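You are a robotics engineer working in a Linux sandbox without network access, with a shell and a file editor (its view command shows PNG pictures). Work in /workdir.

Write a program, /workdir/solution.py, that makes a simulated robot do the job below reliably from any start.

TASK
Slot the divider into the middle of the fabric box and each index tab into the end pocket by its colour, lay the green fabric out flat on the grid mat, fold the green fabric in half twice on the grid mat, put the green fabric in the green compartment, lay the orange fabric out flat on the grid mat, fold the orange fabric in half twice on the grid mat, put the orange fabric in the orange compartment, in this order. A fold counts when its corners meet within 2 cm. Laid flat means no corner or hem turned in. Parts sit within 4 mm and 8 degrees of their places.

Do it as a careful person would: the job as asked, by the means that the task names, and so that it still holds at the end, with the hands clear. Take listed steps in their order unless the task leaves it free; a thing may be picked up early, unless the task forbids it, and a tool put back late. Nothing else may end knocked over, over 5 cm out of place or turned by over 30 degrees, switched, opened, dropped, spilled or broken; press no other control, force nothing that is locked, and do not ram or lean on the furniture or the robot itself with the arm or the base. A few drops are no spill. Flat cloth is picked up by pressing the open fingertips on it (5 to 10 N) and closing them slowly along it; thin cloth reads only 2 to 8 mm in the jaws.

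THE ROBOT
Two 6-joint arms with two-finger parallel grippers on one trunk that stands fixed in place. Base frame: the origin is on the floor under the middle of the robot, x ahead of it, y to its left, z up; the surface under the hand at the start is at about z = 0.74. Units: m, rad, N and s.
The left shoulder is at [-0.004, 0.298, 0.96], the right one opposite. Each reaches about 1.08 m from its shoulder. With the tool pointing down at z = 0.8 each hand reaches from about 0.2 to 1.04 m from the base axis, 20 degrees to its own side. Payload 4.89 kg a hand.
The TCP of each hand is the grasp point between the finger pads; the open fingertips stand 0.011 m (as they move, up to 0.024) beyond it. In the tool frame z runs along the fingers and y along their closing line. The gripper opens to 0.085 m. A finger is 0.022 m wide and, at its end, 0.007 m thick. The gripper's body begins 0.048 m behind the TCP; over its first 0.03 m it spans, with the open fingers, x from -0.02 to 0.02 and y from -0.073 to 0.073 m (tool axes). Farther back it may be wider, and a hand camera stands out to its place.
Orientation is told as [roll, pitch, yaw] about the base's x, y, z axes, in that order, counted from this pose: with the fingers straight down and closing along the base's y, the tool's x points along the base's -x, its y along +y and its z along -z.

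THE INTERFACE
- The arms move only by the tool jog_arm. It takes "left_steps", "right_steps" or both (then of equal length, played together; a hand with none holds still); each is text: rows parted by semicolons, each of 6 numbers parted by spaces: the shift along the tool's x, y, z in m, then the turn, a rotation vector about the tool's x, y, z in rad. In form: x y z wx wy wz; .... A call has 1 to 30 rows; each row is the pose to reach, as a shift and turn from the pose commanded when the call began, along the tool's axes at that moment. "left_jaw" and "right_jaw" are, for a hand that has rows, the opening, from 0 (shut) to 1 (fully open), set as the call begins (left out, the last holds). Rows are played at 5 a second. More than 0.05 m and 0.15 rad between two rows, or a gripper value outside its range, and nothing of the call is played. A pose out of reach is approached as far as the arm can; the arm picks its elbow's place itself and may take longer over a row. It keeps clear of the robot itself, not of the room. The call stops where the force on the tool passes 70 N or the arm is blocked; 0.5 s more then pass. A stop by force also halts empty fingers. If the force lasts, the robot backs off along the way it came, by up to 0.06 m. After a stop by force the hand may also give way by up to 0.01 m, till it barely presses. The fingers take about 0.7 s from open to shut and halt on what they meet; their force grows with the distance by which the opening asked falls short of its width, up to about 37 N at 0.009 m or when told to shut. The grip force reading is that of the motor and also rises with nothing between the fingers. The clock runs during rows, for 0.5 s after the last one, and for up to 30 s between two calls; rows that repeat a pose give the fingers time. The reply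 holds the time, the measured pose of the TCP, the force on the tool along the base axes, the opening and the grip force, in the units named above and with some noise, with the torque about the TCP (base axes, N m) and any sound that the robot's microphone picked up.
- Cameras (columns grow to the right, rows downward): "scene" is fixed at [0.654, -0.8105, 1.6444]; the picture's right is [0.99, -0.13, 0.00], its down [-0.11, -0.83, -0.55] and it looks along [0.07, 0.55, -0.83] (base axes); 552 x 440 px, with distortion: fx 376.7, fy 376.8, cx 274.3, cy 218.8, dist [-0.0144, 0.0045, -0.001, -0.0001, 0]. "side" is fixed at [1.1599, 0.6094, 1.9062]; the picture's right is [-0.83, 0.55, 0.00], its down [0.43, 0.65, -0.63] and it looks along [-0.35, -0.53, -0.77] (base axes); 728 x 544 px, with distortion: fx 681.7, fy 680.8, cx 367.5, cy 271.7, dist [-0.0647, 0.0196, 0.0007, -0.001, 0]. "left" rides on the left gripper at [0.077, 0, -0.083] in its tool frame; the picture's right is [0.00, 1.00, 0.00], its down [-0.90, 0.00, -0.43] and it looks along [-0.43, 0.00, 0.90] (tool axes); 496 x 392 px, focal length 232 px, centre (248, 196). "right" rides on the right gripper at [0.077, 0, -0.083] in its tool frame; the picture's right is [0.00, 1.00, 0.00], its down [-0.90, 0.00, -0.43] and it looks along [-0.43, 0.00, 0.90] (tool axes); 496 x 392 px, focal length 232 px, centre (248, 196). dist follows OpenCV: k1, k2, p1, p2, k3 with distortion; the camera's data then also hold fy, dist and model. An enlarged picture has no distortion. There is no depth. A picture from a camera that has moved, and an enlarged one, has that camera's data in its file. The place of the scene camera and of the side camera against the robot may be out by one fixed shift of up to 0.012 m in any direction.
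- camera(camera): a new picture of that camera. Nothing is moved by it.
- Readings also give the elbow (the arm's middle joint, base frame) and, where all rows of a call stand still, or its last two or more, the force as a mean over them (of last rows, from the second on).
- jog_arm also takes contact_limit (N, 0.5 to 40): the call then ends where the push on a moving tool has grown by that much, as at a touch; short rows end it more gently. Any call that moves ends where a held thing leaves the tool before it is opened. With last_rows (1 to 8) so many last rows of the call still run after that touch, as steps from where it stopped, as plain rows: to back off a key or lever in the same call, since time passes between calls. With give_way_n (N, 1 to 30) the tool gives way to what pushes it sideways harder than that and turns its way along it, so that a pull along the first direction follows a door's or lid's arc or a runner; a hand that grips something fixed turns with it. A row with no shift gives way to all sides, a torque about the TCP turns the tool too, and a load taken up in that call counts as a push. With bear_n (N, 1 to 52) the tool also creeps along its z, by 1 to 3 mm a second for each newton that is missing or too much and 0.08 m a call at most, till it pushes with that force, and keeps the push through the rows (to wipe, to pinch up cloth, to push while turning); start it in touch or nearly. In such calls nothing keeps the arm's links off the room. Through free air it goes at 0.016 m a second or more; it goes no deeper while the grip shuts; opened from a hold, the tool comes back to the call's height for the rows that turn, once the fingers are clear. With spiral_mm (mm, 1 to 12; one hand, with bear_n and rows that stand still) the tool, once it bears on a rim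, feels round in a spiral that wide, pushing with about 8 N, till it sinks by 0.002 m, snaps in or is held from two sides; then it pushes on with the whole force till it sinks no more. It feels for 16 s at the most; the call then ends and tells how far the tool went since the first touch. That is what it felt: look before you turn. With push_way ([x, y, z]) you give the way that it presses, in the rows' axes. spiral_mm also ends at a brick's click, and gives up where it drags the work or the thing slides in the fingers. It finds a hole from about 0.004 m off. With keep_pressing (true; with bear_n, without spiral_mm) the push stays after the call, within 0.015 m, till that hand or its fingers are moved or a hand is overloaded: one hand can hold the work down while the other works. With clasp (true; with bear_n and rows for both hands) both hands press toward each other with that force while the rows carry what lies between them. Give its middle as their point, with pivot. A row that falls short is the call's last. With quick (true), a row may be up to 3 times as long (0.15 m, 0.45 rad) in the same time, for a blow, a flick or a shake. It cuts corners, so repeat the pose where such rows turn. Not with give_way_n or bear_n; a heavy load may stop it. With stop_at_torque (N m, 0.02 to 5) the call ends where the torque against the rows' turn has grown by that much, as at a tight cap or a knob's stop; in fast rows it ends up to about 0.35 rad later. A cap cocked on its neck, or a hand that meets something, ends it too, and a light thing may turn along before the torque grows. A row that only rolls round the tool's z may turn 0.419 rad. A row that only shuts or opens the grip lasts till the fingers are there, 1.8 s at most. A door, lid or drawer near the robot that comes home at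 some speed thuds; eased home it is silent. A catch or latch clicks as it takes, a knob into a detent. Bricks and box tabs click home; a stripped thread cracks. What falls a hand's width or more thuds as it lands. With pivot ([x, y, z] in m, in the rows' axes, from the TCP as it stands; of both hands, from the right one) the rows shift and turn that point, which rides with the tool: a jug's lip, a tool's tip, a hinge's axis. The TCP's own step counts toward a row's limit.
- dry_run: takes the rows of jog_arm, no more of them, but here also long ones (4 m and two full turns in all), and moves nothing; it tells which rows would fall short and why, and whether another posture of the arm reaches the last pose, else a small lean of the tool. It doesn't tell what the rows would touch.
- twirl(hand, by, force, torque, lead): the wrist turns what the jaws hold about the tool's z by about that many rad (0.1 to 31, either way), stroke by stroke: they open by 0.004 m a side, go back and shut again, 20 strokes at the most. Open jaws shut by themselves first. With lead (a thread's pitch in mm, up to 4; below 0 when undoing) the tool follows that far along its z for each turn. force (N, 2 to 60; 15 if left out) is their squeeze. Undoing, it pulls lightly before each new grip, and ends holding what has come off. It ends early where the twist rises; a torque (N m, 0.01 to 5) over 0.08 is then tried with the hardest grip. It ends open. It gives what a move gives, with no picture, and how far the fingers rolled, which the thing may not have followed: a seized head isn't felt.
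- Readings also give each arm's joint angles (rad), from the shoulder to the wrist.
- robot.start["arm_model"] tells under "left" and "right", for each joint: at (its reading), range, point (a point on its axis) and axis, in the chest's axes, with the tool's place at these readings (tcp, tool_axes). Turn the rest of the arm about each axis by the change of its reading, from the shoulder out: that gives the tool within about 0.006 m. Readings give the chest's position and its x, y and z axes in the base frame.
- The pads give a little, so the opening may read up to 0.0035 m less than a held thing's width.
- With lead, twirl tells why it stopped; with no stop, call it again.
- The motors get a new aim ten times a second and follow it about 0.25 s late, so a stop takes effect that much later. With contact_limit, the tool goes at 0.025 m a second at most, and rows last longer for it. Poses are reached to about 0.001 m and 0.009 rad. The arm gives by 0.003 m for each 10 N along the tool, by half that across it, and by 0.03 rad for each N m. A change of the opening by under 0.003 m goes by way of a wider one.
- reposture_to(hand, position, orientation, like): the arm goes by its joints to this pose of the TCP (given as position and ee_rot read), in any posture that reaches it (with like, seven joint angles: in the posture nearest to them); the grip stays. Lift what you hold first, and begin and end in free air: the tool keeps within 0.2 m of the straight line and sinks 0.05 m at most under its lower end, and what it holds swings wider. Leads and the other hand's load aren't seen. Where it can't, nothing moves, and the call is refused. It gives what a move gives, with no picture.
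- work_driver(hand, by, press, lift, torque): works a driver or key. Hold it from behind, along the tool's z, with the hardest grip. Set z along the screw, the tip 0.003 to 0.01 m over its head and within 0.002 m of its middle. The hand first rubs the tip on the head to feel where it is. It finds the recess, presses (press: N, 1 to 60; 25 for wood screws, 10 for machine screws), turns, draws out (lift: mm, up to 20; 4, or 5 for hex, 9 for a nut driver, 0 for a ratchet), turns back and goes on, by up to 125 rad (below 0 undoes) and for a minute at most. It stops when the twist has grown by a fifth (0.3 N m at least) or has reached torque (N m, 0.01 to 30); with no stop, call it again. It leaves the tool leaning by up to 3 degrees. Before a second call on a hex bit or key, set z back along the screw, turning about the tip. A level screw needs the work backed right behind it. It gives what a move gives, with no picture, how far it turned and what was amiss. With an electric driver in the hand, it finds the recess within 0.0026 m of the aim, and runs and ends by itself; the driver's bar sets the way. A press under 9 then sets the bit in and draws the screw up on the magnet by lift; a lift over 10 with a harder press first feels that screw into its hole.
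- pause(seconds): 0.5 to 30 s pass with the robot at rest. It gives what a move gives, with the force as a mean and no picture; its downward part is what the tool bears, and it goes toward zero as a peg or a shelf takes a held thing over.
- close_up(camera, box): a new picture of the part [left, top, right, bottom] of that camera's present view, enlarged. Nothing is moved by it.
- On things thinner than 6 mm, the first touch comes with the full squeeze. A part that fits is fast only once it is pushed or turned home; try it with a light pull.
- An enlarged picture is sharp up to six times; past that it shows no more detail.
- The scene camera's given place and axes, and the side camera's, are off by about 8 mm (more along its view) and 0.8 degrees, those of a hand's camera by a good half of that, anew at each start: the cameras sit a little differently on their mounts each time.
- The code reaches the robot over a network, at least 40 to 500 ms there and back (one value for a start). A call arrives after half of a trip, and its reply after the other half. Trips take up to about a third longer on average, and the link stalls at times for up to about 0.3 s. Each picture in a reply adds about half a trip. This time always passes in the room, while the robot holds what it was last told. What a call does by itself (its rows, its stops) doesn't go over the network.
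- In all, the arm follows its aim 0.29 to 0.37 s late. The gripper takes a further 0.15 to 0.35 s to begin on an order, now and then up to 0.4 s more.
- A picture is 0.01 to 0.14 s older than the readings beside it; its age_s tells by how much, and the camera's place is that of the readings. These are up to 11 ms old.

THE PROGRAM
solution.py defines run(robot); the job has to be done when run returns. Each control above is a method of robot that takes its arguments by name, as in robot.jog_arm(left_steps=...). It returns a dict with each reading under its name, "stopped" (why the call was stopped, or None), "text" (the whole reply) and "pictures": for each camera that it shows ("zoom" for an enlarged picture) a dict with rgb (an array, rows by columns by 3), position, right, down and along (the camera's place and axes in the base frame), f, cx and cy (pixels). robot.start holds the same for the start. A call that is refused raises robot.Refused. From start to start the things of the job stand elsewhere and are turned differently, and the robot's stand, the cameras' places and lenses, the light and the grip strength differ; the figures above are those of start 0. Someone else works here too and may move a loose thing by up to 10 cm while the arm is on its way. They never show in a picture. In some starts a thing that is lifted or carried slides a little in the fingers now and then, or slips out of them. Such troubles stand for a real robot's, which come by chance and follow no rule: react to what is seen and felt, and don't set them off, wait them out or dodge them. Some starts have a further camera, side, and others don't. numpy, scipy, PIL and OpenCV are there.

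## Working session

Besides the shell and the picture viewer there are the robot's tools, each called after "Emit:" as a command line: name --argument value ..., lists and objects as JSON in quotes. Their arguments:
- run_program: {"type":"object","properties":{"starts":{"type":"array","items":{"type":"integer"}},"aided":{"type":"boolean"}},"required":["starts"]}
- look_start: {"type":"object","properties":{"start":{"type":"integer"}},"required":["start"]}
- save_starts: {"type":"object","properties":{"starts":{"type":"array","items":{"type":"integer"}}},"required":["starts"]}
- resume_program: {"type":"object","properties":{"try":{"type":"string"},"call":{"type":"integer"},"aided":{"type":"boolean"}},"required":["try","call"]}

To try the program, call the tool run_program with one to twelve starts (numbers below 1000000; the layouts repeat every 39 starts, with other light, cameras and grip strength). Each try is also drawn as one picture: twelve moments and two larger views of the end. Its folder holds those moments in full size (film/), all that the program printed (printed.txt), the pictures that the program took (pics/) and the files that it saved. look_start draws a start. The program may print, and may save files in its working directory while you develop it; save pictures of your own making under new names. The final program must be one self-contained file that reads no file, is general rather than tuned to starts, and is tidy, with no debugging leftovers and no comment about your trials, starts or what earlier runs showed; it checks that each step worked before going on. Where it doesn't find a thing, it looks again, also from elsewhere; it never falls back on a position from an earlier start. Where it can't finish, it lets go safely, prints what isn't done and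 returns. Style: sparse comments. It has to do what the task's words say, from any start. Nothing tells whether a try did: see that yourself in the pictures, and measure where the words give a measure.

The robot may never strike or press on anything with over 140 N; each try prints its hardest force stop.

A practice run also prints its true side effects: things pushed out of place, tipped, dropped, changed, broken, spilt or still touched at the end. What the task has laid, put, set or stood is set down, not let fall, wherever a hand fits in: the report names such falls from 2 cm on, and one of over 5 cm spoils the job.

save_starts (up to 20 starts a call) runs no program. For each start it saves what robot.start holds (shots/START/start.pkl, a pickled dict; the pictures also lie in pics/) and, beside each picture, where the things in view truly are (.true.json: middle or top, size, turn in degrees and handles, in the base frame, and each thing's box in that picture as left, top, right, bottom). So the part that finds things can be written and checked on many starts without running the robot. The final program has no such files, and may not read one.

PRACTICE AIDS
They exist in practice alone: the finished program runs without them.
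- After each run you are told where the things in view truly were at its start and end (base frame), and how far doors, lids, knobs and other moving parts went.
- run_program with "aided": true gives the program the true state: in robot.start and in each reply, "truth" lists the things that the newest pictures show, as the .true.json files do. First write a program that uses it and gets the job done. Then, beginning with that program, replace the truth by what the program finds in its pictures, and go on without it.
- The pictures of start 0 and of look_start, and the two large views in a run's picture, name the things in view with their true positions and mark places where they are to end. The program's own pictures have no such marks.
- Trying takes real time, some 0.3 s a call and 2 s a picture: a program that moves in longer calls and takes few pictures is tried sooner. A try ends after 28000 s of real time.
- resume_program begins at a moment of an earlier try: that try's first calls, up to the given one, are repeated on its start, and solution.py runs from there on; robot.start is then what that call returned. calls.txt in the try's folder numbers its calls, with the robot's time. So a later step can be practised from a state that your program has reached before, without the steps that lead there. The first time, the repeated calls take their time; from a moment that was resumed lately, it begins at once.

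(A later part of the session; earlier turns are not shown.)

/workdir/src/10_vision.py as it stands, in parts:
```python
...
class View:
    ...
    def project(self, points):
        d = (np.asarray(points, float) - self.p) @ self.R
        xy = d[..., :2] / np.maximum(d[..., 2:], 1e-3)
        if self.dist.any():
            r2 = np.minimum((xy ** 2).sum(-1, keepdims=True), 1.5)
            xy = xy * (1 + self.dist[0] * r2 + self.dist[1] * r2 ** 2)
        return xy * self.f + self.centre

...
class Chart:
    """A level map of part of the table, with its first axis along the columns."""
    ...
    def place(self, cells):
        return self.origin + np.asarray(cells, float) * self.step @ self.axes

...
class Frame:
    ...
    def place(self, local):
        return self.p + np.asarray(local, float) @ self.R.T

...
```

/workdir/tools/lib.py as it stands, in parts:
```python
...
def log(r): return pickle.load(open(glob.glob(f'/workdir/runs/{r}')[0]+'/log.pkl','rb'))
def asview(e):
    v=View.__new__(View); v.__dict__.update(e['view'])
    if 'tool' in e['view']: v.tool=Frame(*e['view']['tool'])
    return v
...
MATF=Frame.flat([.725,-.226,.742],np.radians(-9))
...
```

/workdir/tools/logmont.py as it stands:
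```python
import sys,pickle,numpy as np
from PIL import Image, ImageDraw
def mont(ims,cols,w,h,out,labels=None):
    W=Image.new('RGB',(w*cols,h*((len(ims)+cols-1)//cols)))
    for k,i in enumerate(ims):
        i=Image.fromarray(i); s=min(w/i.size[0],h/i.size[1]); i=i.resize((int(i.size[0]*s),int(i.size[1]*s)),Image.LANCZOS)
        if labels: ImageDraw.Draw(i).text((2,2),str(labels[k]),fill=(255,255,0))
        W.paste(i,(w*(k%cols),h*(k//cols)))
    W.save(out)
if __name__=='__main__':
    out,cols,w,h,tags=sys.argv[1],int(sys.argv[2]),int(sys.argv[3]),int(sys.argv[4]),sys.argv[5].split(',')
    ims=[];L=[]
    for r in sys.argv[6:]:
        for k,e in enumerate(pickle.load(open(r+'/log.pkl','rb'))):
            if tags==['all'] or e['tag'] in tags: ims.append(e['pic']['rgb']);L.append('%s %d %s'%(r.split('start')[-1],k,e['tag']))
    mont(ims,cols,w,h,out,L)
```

Emit:
run_program --starts '[0,1,2,3,4,5,6,7,8,9,10,11]' --aided true

```text
start 0: the program ran to its end; ended at 277 s after 110 calls; force stops 0; side effects: none; picture: runs/012_start0/film.png
truly, at the start (base frame, m): divider middle [0.939, -0.334, 0.779], turned -118.0 degrees; green index tab middle [0.877, -0.357, 0.774], turned -118.0 degrees; orange index tab middle [0.924, -0.269, 0.774], turned -118.0 degrees; green fabric middle [0.62, -0.487, 0.755]; grid mat top [0.725, -0.226, 0.74], turned -99.0 degrees; green compartment top [0.719, 0.069, 0.746], turned -99.0 degrees; orange fabric middle [0.807, -0.548, 0.756]; orange compartment top [0.891, 0.042, 0.746], turned -99.0 degrees; fabric box middle [0.805, 0.055, 0.765], turned -99.0 degrees
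truly, at the end (base frame, m): divider middle [0.939, -0.334, 0.779], turned -118.0 degrees; green index tab middle [0.877, -0.357, 0.774], turned -118.0 degrees; orange index tab middle [0.924, -0.269, 0.774], turned -118.0 degrees; green fabric middle [0.644, -0.336, 0.75]; grid mat top [0.725, -0.226, 0.74], turned -99.0 degrees; green compartment top [0.719, 0.069, 0.746], turned -99.0 degrees; orange fabric middle [0.807, -0.548, 0.756]; orange compartment top [0.891, 0.042, 0.746], turned -99.0 degrees; divider block middle [0.92, -0.323, 0.75], turned -118.0 degrees; hat bobble middle [0.576, 0.332, 0.749], turned -99.0 degrees; doll bodice middle [0.655, 0.319, 0.758], turned -119.0 degrees; doll hat middle [0.743, 0.3, 0.748], turned -99.0 degrees; fabric box middle [0.805, 0.055, 0.765], turned -99.0 degrees; doll shoe middle [0.596, 0.419, 0.747], turned -129.0 degrees; striped doll stocking middle [0.677, 0.397, 0.758], turned -99.0 degrees

start 1: the program ran to its end; ended at 250 s after 114 calls; force stops 0; side effects: none; picture: runs/012_start1/film.png
truly, at the start (base frame, m): divider middle [0.97, -0.267, 0.779], turned -123.0 degrees; green index tab middle [0.906, -0.285, 0.774], turned -123.0 degrees; orange index tab middle [0.96, -0.201, 0.774], turned -123.0 degrees; green fabric middle [0.62, -0.487, 0.755]; grid mat top [0.725, -0.226, 0.74], turned -99.0 degrees; green compartment top [0.719, 0.069, 0.746], turned -99.0 degrees; orange fabric middle [0.807, -0.548, 0.756]; orange compartment top [0.891, 0.042, 0.746], turned -99.0 degrees; fabric box middle [0.805, 0.055, 0.765], turned -99.0 degrees; doll bodice middle [0.655, 0.319, 0.758], turned -119.0 degrees; hat bobble middle [0.576, 0.332, 0.749], turned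 -99.0 degrees; doll hat middle [0.743, 0.3, 0.748], turned -99.0 degrees
truly, at the end (base frame, m): divider middle [0.97, -0.267, 0.779], turned -123.0 degrees; green index tab middle [0.906, -0.285, 0.774], turned -123.0 degrees; orange index tab middle [0.96, -0.201, 0.774], turned -123.0 degrees; green fabric middle [0.61, -0.523, 0.753]; grid mat top [0.725, -0.226, 0.74], turned -99.0 degrees; green compartment top [0.719, 0.069, 0.746], turned -99.0 degrees; orange fabric middle [0.641, -0.348, 0.748]; orange compartment top [0.891, 0.042, 0.746], turned -99.0 degrees; hat bobble middle [0.576, 0.332, 0.749], turned -99.0 degrees; divider block middle [0.951, -0.255, 0.75], turned -123.0 degrees; doll bodice middle [0.655, 0.319, 0.758], turned -119.0 degrees; doll hat middle [0.743, 0.3, 0.748], turned -99.0 degrees; fabric box middle [0.805, 0.055, 0.765], turned -99.0 degrees; doll shoe middle [0.596, 0.419, 0.747], turned -129.0 degrees; striped doll stocking middle [0.677, 0.397, 0.758], turned -99.0 degrees

start 2: the program ran to its end; ended at 262 s after 129 calls; force stops 0; side effects: none; picture: runs/012_start2/film.png
truly, at the start (base frame, m): divider middle [1.008, -0.23, 0.779], turned -125.0 degrees; green index tab middle [0.943, -0.245, 0.774], turned -125.0 degrees; orange index tab middle [1.001, -0.164, 0.774], turned -125.0 degrees; green fabric middle [0.621, -0.487, 0.755]; grid mat top [0.725, -0.226, 0.74], turned -99.0 degrees; green compartment top [0.719, 0.069, 0.746], turned -99.0 degrees; orange fabric middle [0.807, -0.548, 0.756]; orange compartment top [0.891, 0.042, 0.746], turned -99.0 degrees; fabric box middle [0.805, 0.055, 0.765], turned -99.0 degrees; yellow doll t-shirt middle [0.694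, -0.855, 0.761]; doll bodice middle [0.655, 0.319, 0.758], turned -119.0 degrees
truly, at the end (base frame, m): divider middle [1.008, -0.23, 0.779], turned -125.0 degrees; green index tab middle [0.943, -0.245, 0.774], turned -125.0 degrees; orange index tab middle [1.001, -0.164, 0.774], turned -125.0 degrees; green fabric middle [0.608, -0.526, 0.754]; grid mat top [0.725, -0.226, 0.74], turned -99.0 degrees; green compartment top [0.719, 0.069, 0.746], turned -99.0 degrees; orange fabric middle [0.678, -0.331, 0.749]; orange compartment top [0.891, 0.042, 0.746], turned -99.0 degrees; hat bobble middle [0.576, 0.332, 0.749], turned -99.0 degrees; doll bodice middle [0.655, 0.319, 0.758], turned -119.0 degrees; divider block middle [0.99, -0.217, 0.75], turned -125.0 degrees; doll hat middle [0.743, 0.3, 0.748], turned -99.0 degrees; fabric box middle [0.805, 0.055, 0.765], turned -99.0 degrees; doll shoe middle [0.596, 0.419, 0.747], turned -129.0 degrees; striped doll stocking middle [0.677, 0.397, 0.758], turned -99.0 degrees

start 3: the program ran to its end; ended at 231 s after 109 calls; force stops 0; side effects: none; picture: runs/012_start3/film.png
truly, at the start (base frame, m): divider middle [1.013, -0.217, 0.779], turned -123.0 degrees; green index tab middle [0.949, -0.235, 0.774], turned -123.0 degrees; orange index tab middle [1.003, -0.151, 0.774], turned -123.0 degrees; green fabric middle [0.621, -0.487, 0.755]; grid mat top [0.725, -0.226, 0.74], turned -99.0 degrees; green compartment top [0.719, 0.069, 0.746], turned -99.0 degrees; orange fabric middle [0.807, -0.548, 0.756]; orange compartment top [0.891, 0.042, 0.746], turned -99.0 degrees; fabric box middle [0.805, 0.055, 0.765], turned -99.0 degrees; doll bodice middle [0.655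, 0.319, 0.758], turned -119.0 degrees; doll hat middle [0.743, 0.3, 0.748], turned -99.0 degrees; hat bobble middle [0.576, 0.332, 0.749], turned -99.0 degrees; striped doll stocking middle [0.677, 0.397, 0.758], turned -99.0 degrees; doll flounce middle [0.761, 0.383, 0.747], turned -99.0 degrees; doll shoe middle [0.596, 0.419, 0.747], turned -129.0 degrees
truly, at the end (base frame, m): divider middle [1.013, -0.217, 0.779], turned -123.0 degrees; green index tab middle [0.949, -0.235, 0.774], turned -123.0 degrees; orange index tab middle [1.003, -0.151, 0.774], turned -123.0 degrees; green fabric middle [0.686, -0.173, 0.743]; grid mat top [0.725, -0.226, 0.74], turned -99.0 degrees; green compartment top [0.719, 0.069, 0.746], turned -99.0 degrees; orange fabric middle [0.807, -0.548, 0.756]; orange compartment top [0.891, 0.042, 0.746], turned -99.0 degrees; hat bobble middle [0.576, 0.332, 0.749], turned -99.0 degrees; doll bodice middle [0.655, 0.319, 0.758], turned -119.0 degrees; divider block middle [0.995, -0.205, 0.75], turned -123.0 degrees; doll hat middle [0.743, 0.3, 0.748], turned -99.0 degrees; fabric box middle [0.805, 0.055, 0.765], turned -99.0 degrees; doll shoe middle [0.596, 0.419, 0.747], turned -129.0 degrees; striped doll stocking middle [0.677, 0.397, 0.758], turned -99.0 degrees

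start 4: the program ran to its end; ended at 247 s after 98 calls; force stops 0; side effects: none; picture: runs/012_start4/film.png
truly, at the start (base frame, m): divider middle [0.938, -0.302, 0.779], turned -98.0 degrees; green index tab middle [0.887, -0.345, 0.774], turned -98.0 degrees; orange index tab middle [0.901, -0.246, 0.774], turned -98.0 degrees; green fabric middle [0.621, -0.487, 0.755]; grid mat top [0.725, -0.226, 0.74], turned -99.0 degrees; green compartment top [0.719, 0.069, 0.746], turned -99.0 degrees; orange fabric middle [0.807, -0.548, 0.756]; orange compartment top [0.891, 0.042, 0.746], turned -99.0 degrees; fabric box middle [0.805, 0.055, 0.765], turned -99.0 degrees; doll bodice middle [0.655, 0.319, 0.758], turned -119.0 degrees; hat bobble middle [0.576, 0.332, 0.749], turned -99.0 degrees; doll hat middle [0.743, 0.3, 0.748], turned -99.0 degrees
truly, at the end (base frame, m): divider middle [0.938, -0.302, 0.779], turned -98.0 degrees; green index tab middle [0.887, -0.345, 0.774], turned -98.0 degrees; orange index tab middle [0.901, -0.246, 0.774], turned -98.0 degrees; green fabric middle [0.612, -0.514, 0.753]; grid mat top [0.725, -0.226, 0.74], turned -99.0 degrees; green compartment top [0.719, 0.069, 0.746], turned -99.0 degrees; orange fabric middle [0.736, -0.235, 0.745]; orange compartment top [0.891, 0.042, 0.746], turned -99.0 degrees; divider block middle [0.916, -0.299, 0.75], turned -98.0 degrees; hat bobble middle [0.576, 0.332, 0.749], turned -99.0 degrees; doll bodice middle [0.655, 0.319, 0.758], turned -119.0 degrees; doll hat middle [0.743, 0.3, 0.748], turned -99.0 degrees; fabric box middle [0.805, 0.055, 0.765], turned -99.0 degrees; doll shoe middle [0.596, 0.419, 0.747], turned -129.0 degrees;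 striped doll stocking middle [0.677, 0.397, 0.758], turned -99.0 degrees

start 5: the program ran to its end; ended at 274 s after 130 calls; force stops 0; side effects: none; picture: runs/012_start5/film.png
truly, at the start (base frame, m): divider middle [0.961, -0.268, 0.779], turned -131.0 degrees; green index tab middle [0.895, -0.277, 0.774], turned -131.0 degrees; orange index tab middle [0.961, -0.201, 0.774], turned -131.0 degrees; green fabric middle [0.621, -0.487, 0.755]; grid mat top [0.725, -0.226, 0.74], turned -99.0 degrees; green compartment top [0.719, 0.069, 0.746], turned -99.0 degrees; orange fabric middle [0.807, -0.548, 0.756]; orange compartment top [0.891, 0.042, 0.746], turned -99.0 degrees; fabric box middle [0.805, 0.055, 0.765], turned -99.0 degrees
truly, at the end (base frame, m): divider middle [0.961, -0.268, 0.779], turned -131.0 degrees; green index tab middle [0.895, -0.277, 0.774], turned -131.0 degrees; orange index tab middle [0.961, -0.201, 0.774], turned -131.0 degrees; green fabric middle [0.607, -0.523, 0.754]; grid mat top [0.725, -0.226, 0.74], turned -99.0 degrees; green compartment top [0.719, 0.069, 0.746], turned -99.0 degrees; orange fabric middle [0.661, -0.333, 0.753]; orange compartment top [0.891, 0.042, 0.746], turned -99.0 degrees; hat bobble middle [0.576, 0.332, 0.749], turned -99.0 degrees; divider block middle [0.945, -0.254, 0.75], turned -131.0 degrees; doll bodice middle [0.655, 0.319, 0.758], turned -119.0 degrees; doll hat middle [0.743, 0.3, 0.748], turned -99.0 degrees; fabric box middle [0.805, 0.055, 0.765], turned -99.0 degrees; doll shoe middle [0.596, 0.419, 0.747], turned -129.0 degrees; striped doll stocking middle [0.677, 0.397, 0.758], turned -99.0 degrees

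start 6: the program ran to its end; ended at 261 s after 119 calls; force stops 0; side effects: none; picture: runs/012_start6/film.png
truly, at the start (base frame, m): divider middle [0.964, -0.304, 0.779], turned -101.0 degrees; green index tab middle [0.912, -0.344, 0.774], turned -101.0 degrees; orange index tab middle [0.93, -0.246, 0.774], turned -101.0 degrees; green fabric middle [0.621, -0.487, 0.755]; grid mat top [0.725, -0.226, 0.74], turned -99.0 degrees; green compartment top [0.719, 0.069, 0.746], turned -99.0 degrees; orange fabric middle [0.807, -0.548, 0.756]; orange compartment top [0.891, 0.042, 0.746], turned -99.0 degrees; fabric box middle [0.805, 0.055, 0.765], turned -99.0 degrees
truly, at the end (base frame, m): divider middle [0.964, -0.304, 0.779], turned -101.0 degrees; green index tab middle [0.912, -0.344, 0.774], turned -101.0 degrees; orange index tab middle [0.93, -0.246, 0.774], turned -101.0 degrees; green fabric middle [0.729, -0.234, 0.743]; grid mat top [0.725, -0.226, 0.74], turned -99.0 degrees; green compartment top [0.719, 0.069, 0.746], turned -99.0 degrees; orange fabric middle [0.807, -0.548, 0.756]; orange compartment top [0.891, 0.042, 0.746], turned -99.0 degrees; divider block middle [0.942, -0.299, 0.75], turned -101.0 degrees; hat bobble middle [0.576, 0.332, 0.749], turned -99.0 degrees; doll bodice middle [0.655, 0.319, 0.758], turned -119.0 degrees; doll hat middle [0.743, 0.3, 0.748], turned -99.0 degrees; fabric box middle [0.805, 0.055, 0.765], turned -99.0 degrees; doll shoe middle [0.596, 0.419, 0.747], turned -129.0 degrees; striped doll stocking middle [0.677, 0.397, 0.758], turned -99.0 degrees

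start 7: the program ran to its end; ended at 242 s after 108 calls; force stops 0; side effects: none; picture: runs/012_start7/film.png
truly, at the start (base frame, m): divider middle [0.964, -0.301, 0.779], turned -93.0 degrees; green index tab middle [0.918, -0.349, 0.774], turned -93.0 degrees; orange index tab middle [0.922, -0.249, 0.774], turned -93.0 degrees; green fabric middle [0.621, -0.487, 0.755]; grid mat top [0.725, -0.226, 0.74], turned -99.0 degrees; green compartment top [0.719, 0.069, 0.746], turned -99.0 degrees; orange fabric middle [0.807, -0.548, 0.756]; orange compartment top [0.891, 0.042, 0.746], turned -99.0 degrees; fabric box middle [0.805, 0.055, 0.765], turned -99.0 degrees; doll bodice middle [0.655, 0.319, 0.758], turned -119.0 degrees; hat bobble middle [0.576, 0.332, 0.749], turned -99.0 degrees
truly, at the end (base frame, m): divider middle [0.964, -0.301, 0.779], turned -93.0 degrees; green index tab middle [0.918, -0.349, 0.774], turned -93.0 degrees; orange index tab middle [0.922, -0.249, 0.774], turned -93.0 degrees; green fabric middle [0.664, -0.292, 0.742]; grid mat top [0.725, -0.226, 0.74], turned -99.0 degrees; green compartment top [0.719, 0.069, 0.746], turned -99.0 degrees; orange fabric middle [0.71, -0.224, 0.746]; orange compartment top [0.891, 0.042, 0.746], turned -99.0 degrees; divider block middle [0.942, -0.3, 0.75], turned -93.0 degrees; hat bobble middle [0.576, 0.332, 0.749], turned -99.0 degrees; doll bodice middle [0.655, 0.319, 0.758], turned -119.0 degrees; fabric box middle [0.805, 0.055, 0.765], turned -99.0 degrees; doll hat middle [0.743, 0.3, 0.748], turned -99.0 degrees; doll shoe middle [0.596, 0.419, 0.747], turned -129.0 degrees; striped doll stocking middle [0.677, 0.397, 0.758], turned -99.0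 degrees

start 8: the program ran to its end; ended at 258 s after 113 calls; force stops 0; side effects: none; picture: runs/012_start8/film.png
truly, at the start (base frame, m): divider middle [0.99, -0.238, 0.779], turned -91.0 degrees; green index tab middle [0.946, -0.287, 0.774], turned -91.0 degrees; orange index tab middle [0.947, -0.187, 0.774], turned -91.0 degrees; green fabric middle [0.621, -0.487, 0.755]; grid mat top [0.725, -0.226, 0.74], turned -99.0 degrees; green compartment top [0.719, 0.069, 0.746], turned -99.0 degrees; orange fabric middle [0.807, -0.548, 0.756]; orange compartment top [0.891, 0.042, 0.746], turned -99.0 degrees; fabric box middle [0.805, 0.055, 0.765], turned -99.0 degrees; doll bodice middle [0.655, 0.319, 0.758], turned -119.0 degrees; doll hat middle [0.743, 0.3, 0.748], turned -99.0 degrees; hat bobble middle [0.576, 0.332, 0.749], turned -99.0 degrees; striped doll stocking middle [0.677, 0.397, 0.758], turned -99.0 degrees
truly, at the end (base frame, m): divider middle [0.99, -0.238, 0.779], turned -91.0 degrees; green index tab middle [0.946, -0.287, 0.774], turned -91.0 degrees; orange index tab middle [0.947, -0.187, 0.774], turned -91.0 degrees; green fabric middle [0.605, -0.525, 0.754]; grid mat top [0.725, -0.226, 0.74], turned -99.0 degrees; green compartment top [0.719, 0.069, 0.746], turned -99.0 degrees; orange fabric middle [0.668, -0.344, 0.75]; orange compartment top [0.891, 0.042, 0.746], turned -99.0 degrees; hat bobble middle [0.576, 0.332, 0.749], turned -99.0 degrees; doll bodice middle [0.655, 0.319, 0.758], turned -119.0 degrees; divider block middle [0.968, -0.238, 0.75], turned -91.0 degrees; fabric box middle [0.805, 0.055, 0.765], turned -99.0 degrees; doll hat middle [0.743, 0.3, 0.748], turned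 -99.0 degrees; doll shoe middle [0.596, 0.419, 0.747], turned -129.0 degrees; striped doll stocking middle [0.677, 0.397, 0.758], turned -99.0 degrees

start 9: the program ran to its end; ended at 243 s after 112 calls; force stops 0; side effects: none; picture: runs/012_start9/film.png
truly, at the start (base frame, m): divider middle [0.961, -0.227, 0.779], turned -111.0 degrees; green index tab middle [0.902, -0.258, 0.774], turned -111.0 degrees; orange index tab middle [0.938, -0.165, 0.774], turned -111.0 degrees; green fabric middle [0.621, -0.487, 0.755]; grid mat top [0.725, -0.226, 0.74], turned -99.0 degrees; green compartment top [0.719, 0.069, 0.746], turned -99.0 degrees; orange fabric middle [0.807, -0.548, 0.756]; orange compartment top [0.891, 0.042, 0.746], turned -99.0 degrees; fabric box middle [0.805, 0.055, 0.765], turned -99.0 degrees; doll bodice middle [0.655, 0.319, 0.758], turned -119.0 degrees; doll hat middle [0.743, 0.3, 0.748], turned -99.0 degrees; hat bobble middle [0.576, 0.332, 0.749], turned -99.0 degrees; striped doll stocking middle [0.677, 0.397, 0.758], turned -99.0 degrees; doll flounce middle [0.761, 0.383, 0.747], turned -99.0 degrees; doll shoe middle [0.596, 0.419, 0.747], turned -129.0 degrees
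truly, at the end (base frame, m): divider middle [0.961, -0.227, 0.779], turned -111.0 degrees; green index tab middle [0.902, -0.258, 0.774], turned -111.0 degrees; orange index tab middle [0.938, -0.165, 0.774], turned -111.0 degrees; green fabric middle [0.745, -0.245, 0.745]; grid mat top [0.725, -0.226, 0.74], turned -99.0 degrees; green compartment top [0.719, 0.069, 0.746], turned -99.0 degrees; orange fabric middle [0.807, -0.548, 0.756]; orange compartment top [0.891, 0.042, 0.746], turned -99.0 degrees; divider block middle [0.941, -0.219, 0.75], turned -111.0 degrees; hat bobble middle [0.576, 0.332, 0.749], turned -99.0 degrees; doll bodice middle [0.655, 0.319, 0.758], turned -119.0 degrees; fabric box middle [0.805, 0.055, 0.765], turned -99.0 degrees; doll hat middle [0.743, 0.3, 0.748], turned -99.0 degrees; doll shoe middle [0.596, 0.419, 0.747], turned -129.0 degrees; striped doll stocking middle [0.677, 0.397, 0.758], turned -99.0 degrees

start 10: the program ran to its end; ended at 269 s after 133 calls; force stops 0; side effects: none; picture: runs/012_start10/film.png
truly, at the start (base frame, m): divider middle [0.974, -0.216, 0.779], turned -102.0 degrees; green index tab middle [0.921, -0.256, 0.774], turned -102.0 degrees; orange index tab middle [0.941, -0.158, 0.774], turned -102.0 degrees; green fabric middle [0.62, -0.487, 0.755]; grid mat top [0.725, -0.226, 0.74], turned -99.0 degrees; green compartment top [0.719, 0.069, 0.746], turned -99.0 degrees; orange fabric middle [0.807, -0.548, 0.756]; orange compartment top [0.891, 0.042, 0.746], turned -99.0 degrees; doll head middle [0.611, 0.523, 0.756], turned -69.0 degrees; doll shoe middle [0.596, 0.419, 0.747], turned -129.0 degrees; hat bobble middle [0.576, 0.332, 0.749],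 turned -99.0 degrees; doll shoe middle [0.629, 0.628, 0.747], turned -74.0 degrees; striped doll stocking middle [0.677, 0.397, 0.758], turned -99.0 degrees; doll bodice middle [0.655, 0.319, 0.758], turned -119.0 degrees; doll plinth middle [0.735, 0.504, 0.783], turned -99.0 degrees; striped doll stocking middle [0.713, 0.624, 0.758], turned -99.0 degrees
truly, at the end (base frame, m): divider middle [0.974, -0.216, 0.779], turned -102.0 degrees; green index tab middle [0.921, -0.256, 0.774], turned -102.0 degrees; orange index tab middle [0.941, -0.158, 0.774], turned -102.0 degrees; green fabric middle [0.604, -0.525, 0.754]; grid mat top [0.725, -0.226, 0.74], turned -99.0 degrees; green compartment top [0.719, 0.069, 0.746], turned -99.0 degrees; orange fabric middle [0.674, -0.353, 0.748]; orange compartment top [0.891, 0.042, 0.746], turned -99.0 degrees; hat bobble middle [0.576, 0.332, 0.749], turned -99.0 degrees; doll bodice middle [0.655, 0.319, 0.758], turned -119.0 degrees; divider block middle [0.953, -0.212, 0.75], turned -102.0 degrees; doll hat middle [0.743, 0.3, 0.748], turned -99.0 degrees; fabric box middle [0.805, 0.055, 0.765], turned -99.0 degrees; doll shoe middle [0.596, 0.419, 0.747], turned -129.0 degrees; striped doll stocking middle [0.677, 0.397, 0.758], turned -99.0 degrees

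start 11: the program ran to its end; ended at 219 s after 106 calls; force stops 0; side effects: none; picture: runs/012_start11/film.png
truly, at the start (base frame, m): divider middle [0.984, -0.234, 0.779], turned -124.0 degrees; green index tab middle [0.92, -0.252, 0.774], turned -124.0 degrees; orange index tab middle [0.976, -0.168, 0.774], turned -124.0 degrees; green fabric middle [0.62, -0.487, 0.755]; grid mat top [0.725, -0.226, 0.74], turned -99.0 degrees; green compartment top [0.719, 0.069, 0.746], turned -99.0 degrees; orange fabric middle [0.807, -0.548, 0.756]; orange compartment top [0.891, 0.042, 0.746], turned -99.0 degrees; fabric box middle [0.805, 0.055, 0.765], turned -99.0 degrees; doll bodice middle [0.655, 0.319, 0.758], turned -119.0 degrees; hat bobble middle [0.576, 0.332, 0.749], turned -99.0 degrees; doll hat middle [0.743, 0.3, 0.748], turned -99.0 degrees
truly, at the end (base frame, m): divider middle [0.984, -0.234, 0.779], turned -124.0 degrees; green index tab middle [0.92, -0.252, 0.774], turned -124.0 degrees; orange index tab middle [0.976, -0.168, 0.774], turned -124.0 degrees; green fabric middle [0.605, -0.525, 0.754]; grid mat top [0.725, -0.226, 0.74], turned -99.0 degrees; green compartment top [0.719, 0.069, 0.746], turned -99.0 degrees; orange fabric middle [0.669, -0.341, 0.745]; orange compartment top [0.891, 0.042, 0.746], turned -99.0 degrees; hat bobble middle [0.576, 0.332, 0.749], turned -99.0 degrees; doll bodice middle [0.655, 0.319, 0.758], turned -119.0 degrees; doll hat middle [0.743, 0.3, 0.748], turned -99.0 degrees; fabric box middle [0.805, 0.055, 0.765], turned -99.0 degrees; doll shoe middle [0.596, 0.419, 0.747], turned -129.0 degrees; striped doll stocking middle [0.677, 0.397, 0.758], turned -99.0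 degrees; divider block middle [0.966, -0.222, 0.75], turned -124.0 degrees
```

```bash
cd /workdir; cat > tools/brief.py <<'E'
import sys,re,glob
run=sys.argv[1]
for s in sys.argv[2:] or sorted((d.split('start')[-1] for d in glob.glob(f'/workdir/runs/{run}_start*')),key=int):
    t=open(f'/workdir/runs/{run}_start{s}/notes.txt').read()
    t=re.sub(r'np\.float64\(([^)]*)\)',r'\1',t)
    out=[]
    for l in t.split('\n'):
        m=re.match(r'\[(\d+) (\d+) \d+\] (.*)',l)
        if not m:
            if l.strip(): out.append(l.strip()[:150])
            continue
        x=m[3]
        if x.startswith('pinched'): x='P'+','.join('%s%.1f/%.0f'%(h[0],1000*float(w),float(g)) for h,w,g in re.findall(r"'(\w+)', ([-\d.e]+), ([-\d.e]+)",x))
        elif x.startswith('cloth'): x='\n  [%s] '%m[2]+x[7:11]+' '+' '.join('%s/%s'%(c[0][1:],c[1]) for c in re.findall(r'\] ([\d.]+) (\d+)',x))
        elif x.startswith('mat'): x=x[:36]
        elif x.startswith(('corner','lay_out','stretch_out')): continue
        x=re.sub(r'(\d\.\d{3})\d+',r'\1',x); x=re.sub(r'(?<!\d)0\.',r'.',x).replace(', ',',')
        out.append(x[:110])
    print('==',s,'|'.join(out))
E
python3 tools/brief.py 012; python3 tools/logmont.py view/a.png 12 160 230 hang runs/012_start{0,1,2,3,4,5,6,7}
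```

```text
== 0 mat [ .726 -.226   .741] -9.348|
  [53] .015 .85/0|Pr2.2/6|OFF right .008 .002 None|OFF right .008 .004 None|tail .261 []|tail .260 []|
  [137] .023 |Pr2.6/5|OFF right .009 .000 None|OFF right .010 .008 None|tail .241 []|
  [203] .029 .92/2 .41/1 .35/2|Pr1.7/37|OFF right .008 .003 None|OFF right .010 .003 None|tail .295 []|tail .250 []|
  [277] .020 .49/3 .38/1
== 1 mat [ .724 -.225  .74  ] -8.510|
  [43] .017 .58/2|Pr3.1/5|tail .239 []|
  [99] .019 .78/1|Pr2.3/38|tail .271 [(.76,.081),(.76,.047)]|tail .235 []|
  [165] .019 .90/5|Pr1.5/38|tail .281 []|tail .270 []|tail .265 []|
  [250] .020 .69/0 .15/3
== 2 mat [ .725 -.227   .738] -8.985|
  [44] .018 .66/3|Pr2.0/29|tail .251 []|
  [100] .022 .84/1 .31/2 .30/2 .28/4|Pr1.9/29|tail .174 []|
  [153] .017 |Pr1.3/29|tail .251 []|
  [209] .027 .90/0 .45/4|Pr1.6/26|OFF right .008 .001 None|tail .257 []|
  [262] .033 .32/11 .10/0
== 3 mat [ .725 -.224  .742] -9.237|
  [44] .016 .89/0 .79/3 .49/0|Pr1.5/30|OFF right .010 .001 None|OFF right .010 .002 None|tail .272 [(.82,.098),(.82,.081)]|run .075 .3|Pl1.7/31|taut .273 .076 1.9|OFF right .054 .003 None|OFF left .050 .008 None|
  [120] .031 .83/2|hem [[-.07,-.02],[.02,.08]] .0 [.2,.2]|Pr1.7/31,l1.5/31|taut .113 .016 .9|
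  [154] .049 .94/0 .69/6 .55/0|hem [[.04,.15],[.03,-.05]] .0 [.0,.0]|Pl1.4/30,r2.1/3|taut .202 .019 .4|OFF left .052 .001 None|OFF right .041 .000 None|
  [193] .050 .87/6 .77/4 .44/0|hem [[-.06,-.07],[-.06,.07]] .0 [.2,.2]|Pr1.8/31,l1.7/31|taut .131 .014 .8|
  [231] .052 .89/4 .85/2 .82/4 .17/25
== 4 mat [ .725 -.226  .739] -9.089|
  [56] .017 .67/2|OFF right .009 .006 stopped in row 2 (right hand): the held thing left the tool; the commanded pose is now the|Pr.3/0|the orange fabric is not in the fingers|
  [76] .018 .48/1|Pr4.0/7|tail .202 []|
  [146] .022 .90/1 .67/0 .35/4|Pr1.7/22|tail .289 [(.43,.109),(.43,.066)]|run .079 .3|Pl1.8/4|taut .264 .043 2.5|
  [246] .029 .96/1 .58/1 .50/0
== 5 mat [ .724 -.224  .740] -8.499|
  [43] .017 .64/2|Pr2.1/38|tail .199 []|
  [97] .017 .26/1|Pr2.5/38|tail .222 []|
  [150] .023 .47/3|Pr2.3/35|tail .252 []|
  [206] .021 .75/7|Pr7.1/31|tail .266 []|tail .249 []|
  [274] .020 
== 6 mat [ .724 -.225  .739] -8.188|
  [45] .016 .92/0 .78/4|Pr1.7/40|tail .283 [(.96,.168),(.96,.241)]|run .075 .3|Pl1.6/40|taut .270 .044 2.3|
  [124] .046 .92/0 .80/4 .30/2|hem [[-.01,.1],[-.08,-.09]] .0 [.0,.0]|Pl2.5/15,r2.0/10|taut .208 .026 1.8|
  [163] .049 .94/0 .93/1 .53/2 .35/1|hem [[.05,.11],[-.14,.1]] .0 [.0,.0]|OFF right .028 .006 stopped in row 3 (left hand): the arm was blocked (hand on the other arm); the commanded p|OFF left .028 .005 stopped in row 3 (left hand): the arm was blocked (hand on the other arm); the commanded po|Pr.0/30,l.0/34|the green fabric is not in the fingers|
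  [184] .050 .94/0 .93/2 .60/1 .57/0|Pr1.1/41|tail .298 [(.84,.134),(.84,.058)]|run .104 .3|Pl1.6/41|taut .255 .043 2.0|
  [261] .034 .90/1 .90/0
== 7 mat [ .725 -.226  .738] -8.944|
  [48] .018 .66/2|Pr1.7/32|tail .201 []|
  [109] .026 .67/0 .21/21|hem [[-.01,-.27],[-.02,-.12]] .0 [.38,.38]|Pr1.5/32,l2.1/32|taut .133 .012 1.4|OFF left .021 .004 None|
  [147] .026 |Pr1.8/5|tail .304 [(.41,.031),(.41,.031)]|tail .304 [(.69,.038),(.69,.159)]|run .129 .3|Pl1.7/32|taut .249 .029 1.5|
  [242] .034 .72/4 .55/9 .33/9
== 8 mat [ .725 -.224  .742] -8.889|
  [48] .018 .68/2|Pr2.1/34|tail .246 []|
  [104] .025 .91/1 .73/0 .67/1|Pr.9/34|OFF right .026 .490 stopped in row 8 (right hand): the held thing left the tool; the commanded pose is now the|OFF left .000 .002 stopped in row 8 (right hand): the held thing left the tool; the commanded pose is now the |the orange fabric is not in the fingers|
  [131] .018 .74/2|Pr2.1/34|tail .223 []|
  [192] .032 .95/0 .73/10 .27/1 .16/7|Pr1.9/6|tail .244 []|
  [257] .030 .38/9
== 9 mat [ .726  -.225  .739] -9.231|
  [45] .015 .87/0 .33/8|Pr1.7/32|tail .232 []|
  [106] .029 .93/1 .59/1 .20/1|hem [[-.11,-.08],[-.07,-.18]] .0 [.38,.38]|Pl1.7/12,r1.9/32|taut .093 .009 .7|
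  [144] .027 .59/1 .58/1 .50/2|hem [[-.12,.07],[.06,.06]] .0 [.0,.0]|OFF left .044 .007 None|OFF right .038 .008 None|OFF left .019 .000 None|OFF right .019 .000 None|Pl.0/23,r.1/26|the green fabric is not in the fingers|
  [163] .027 .65/1 .55/2 .51/2|Pr7.3/16|tail .289 [(.87,.11),(.87,.03)]|run .080 .3|Pl1.7/32|taut .249 .037 2.1|
  [243] .026 .91/0 .64/0
== 10 mat [ .725 -.225   .742 ] -9.314|
  [44] .018 .65/2|OFF right .006 .005 stopped in row 2 (right hand): the held thing left the tool; the commanded pose is now the|Pr.0/0|the orange fabric is not in the fingers|
  [63] .018 .48/0|Pr1.4/34|tail .247 []|
  [113] .026 .94/1 .92/0 .78/0 .22/11|hem [[-.08,-.05],[-.03,-.19]] .0 [.2,.2]|Pl2.5/38,r2.1/38|taut .141 .018 2.2|
  [150] .023 .96/0 .94/2 .58/2 .30/18|Pr1.8/36|tail .292 [(.82,.056),(.82,.084)]|tail .258 []|
  [213] .022 .87/0 .27/0 .14/1|Pr1.9/9|tail .250 []|
  [269] .022 
== 11 mat [ .724  -.227  .737] -8.916|
  [44] .017 .63/2|Pr1.9/39|tail .243 []|
  [103] .018 .61/2|Pr2.3/4|tail .220 []|
  [160] .018 .17/0|Pr1.6/39|tail .251 []|
  [219] .031 .87/7 .61/0 .48/0 .45/0
```

View /workdir/view/a.png

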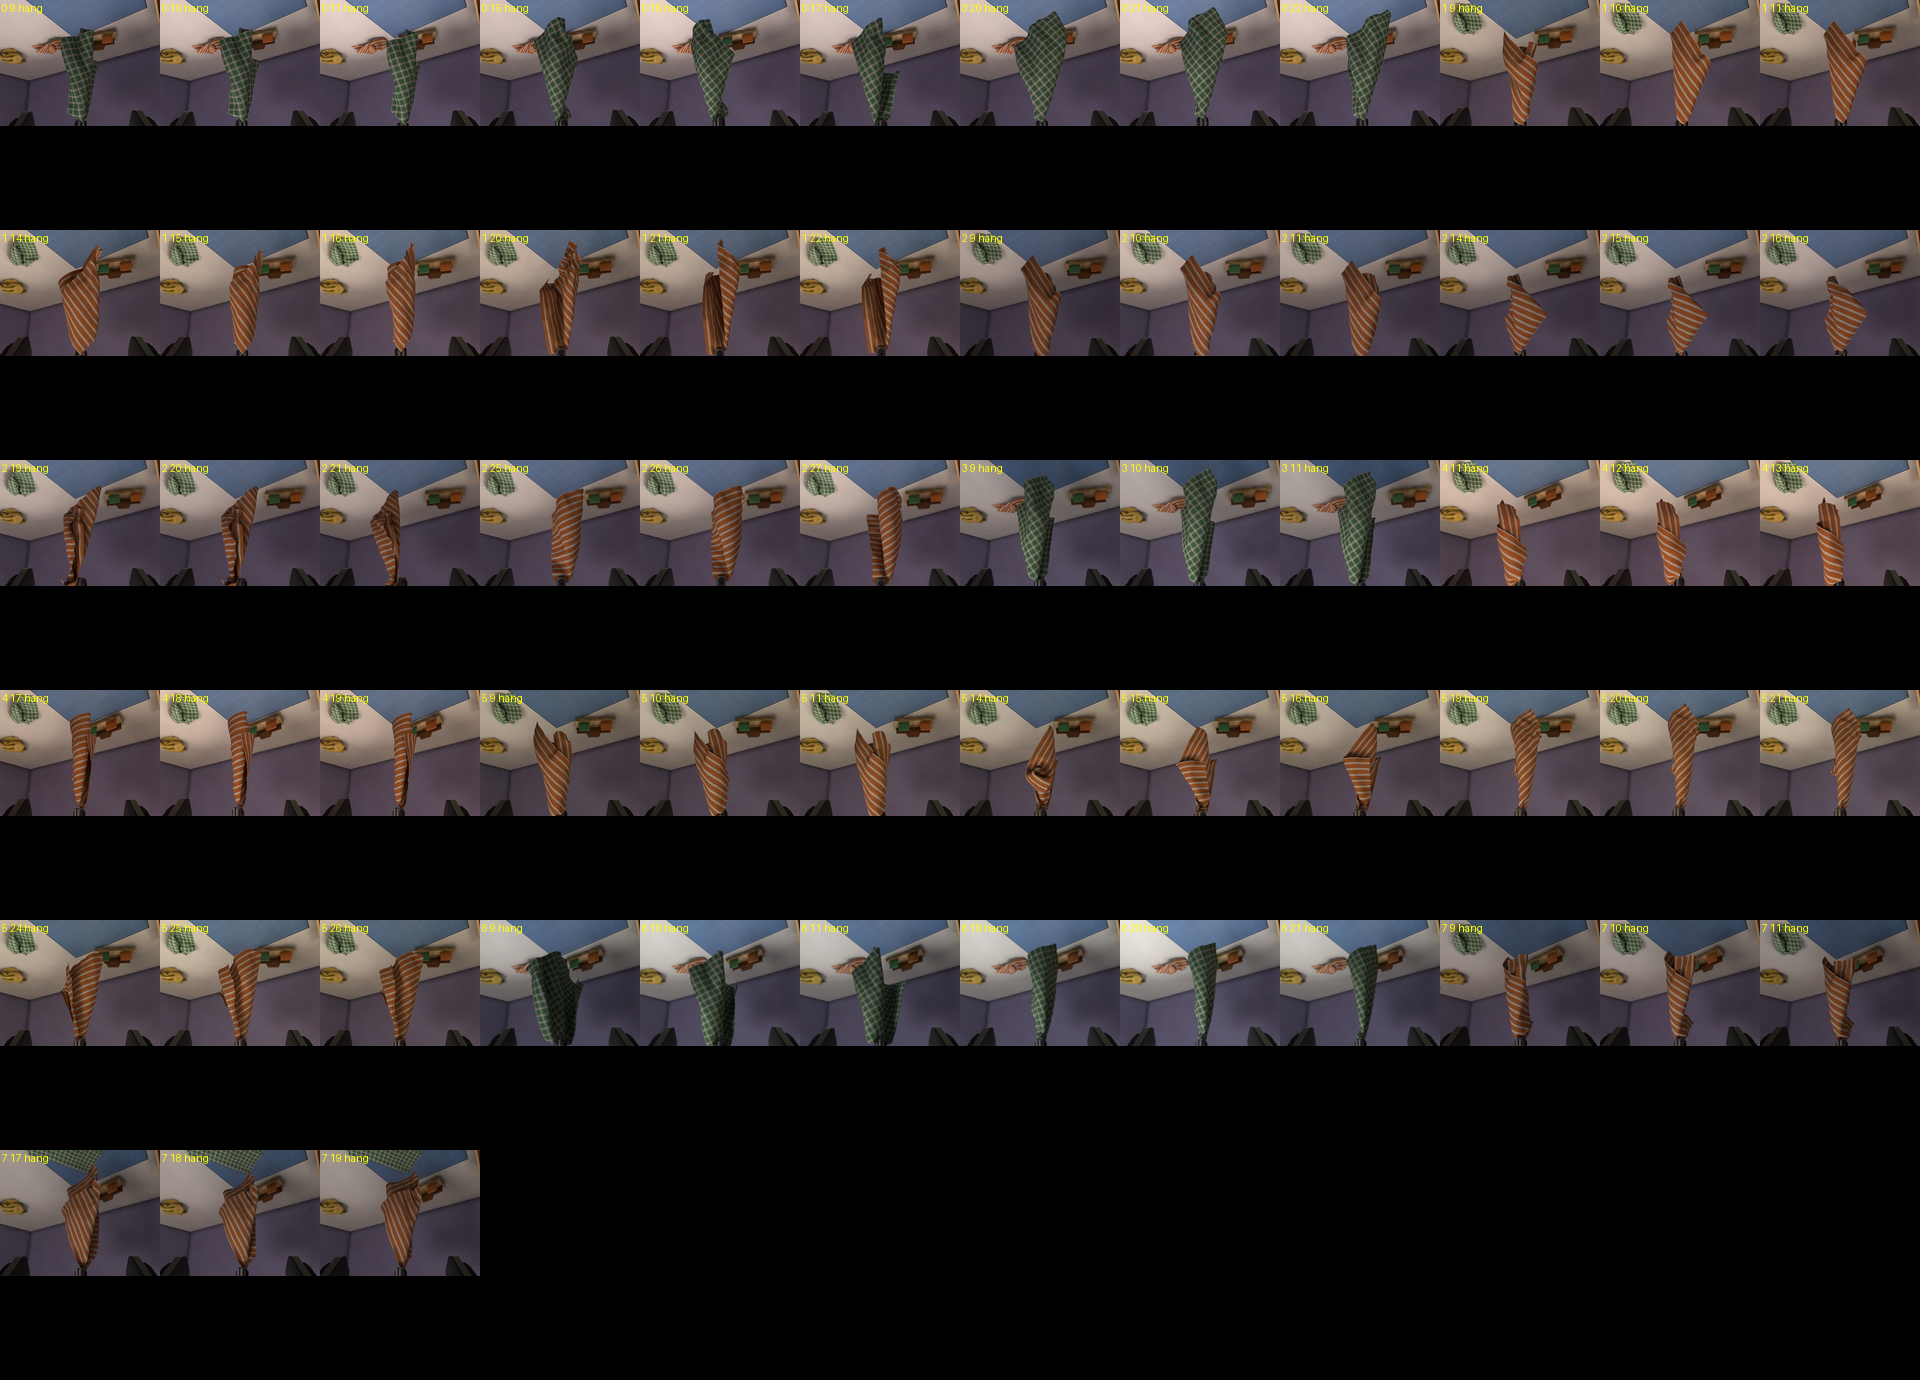

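```bash
cd /workdir; cat > tools/seq.py <<'E'
from lib import *
# seq.py run size out tags starts...
run,size,out,tags=sys.argv[1],int(sys.argv[2]),sys.argv[3],sys.argv[4].split(',')
rows=[]
for s in sys.argv[5:]:
    row=[]
    for k,e in enumerate(log(f'{run}_start{s}')):
        if e['tag'] not in tags: continue
        v=asview(e); col=e.get('colour') or ['green','orange','orange'][int(s)%3]
        ch=Chart(MATF.place([-.02,-.03,0]),(.19,.22),.001,np.radians(-9))
        if e['tag'] in('survey','tail','check'):
            im=cv2.remap(v.rgb,v.project(ch.points).astype(np.float32),None,cv2.INTER_LINEAR)[::-1]
            if k<11 and not row: im=v.rgb
        else: im=v.rgb
        im=np.clip(im*(150/max(np.percentile(im,80),60)),0,255).astype(np.uint8)
        row.append((im,'%s %d %s'%(s,k,e['tag'][:5])))
    rows.append(row)
n=1920//size
ims=[];L=[]
for row in rows:
    row+=[(np.zeros((9,9,3),np.uint8),'')]*(-len(row)%n)
    ims+=[r[0] for r in row]; L+=[r[1] for r in row]
mont(ims,n,size,int(size*1.12),out,L)
E
python3 tools/seq.py 012 210 view/a.png survey,tail 0 3 6 9 1 4;  python3 tools/seq.py 012 210 view/b.png survey,tail 2 5 7 8 10 11
```

```text
(no output)
```

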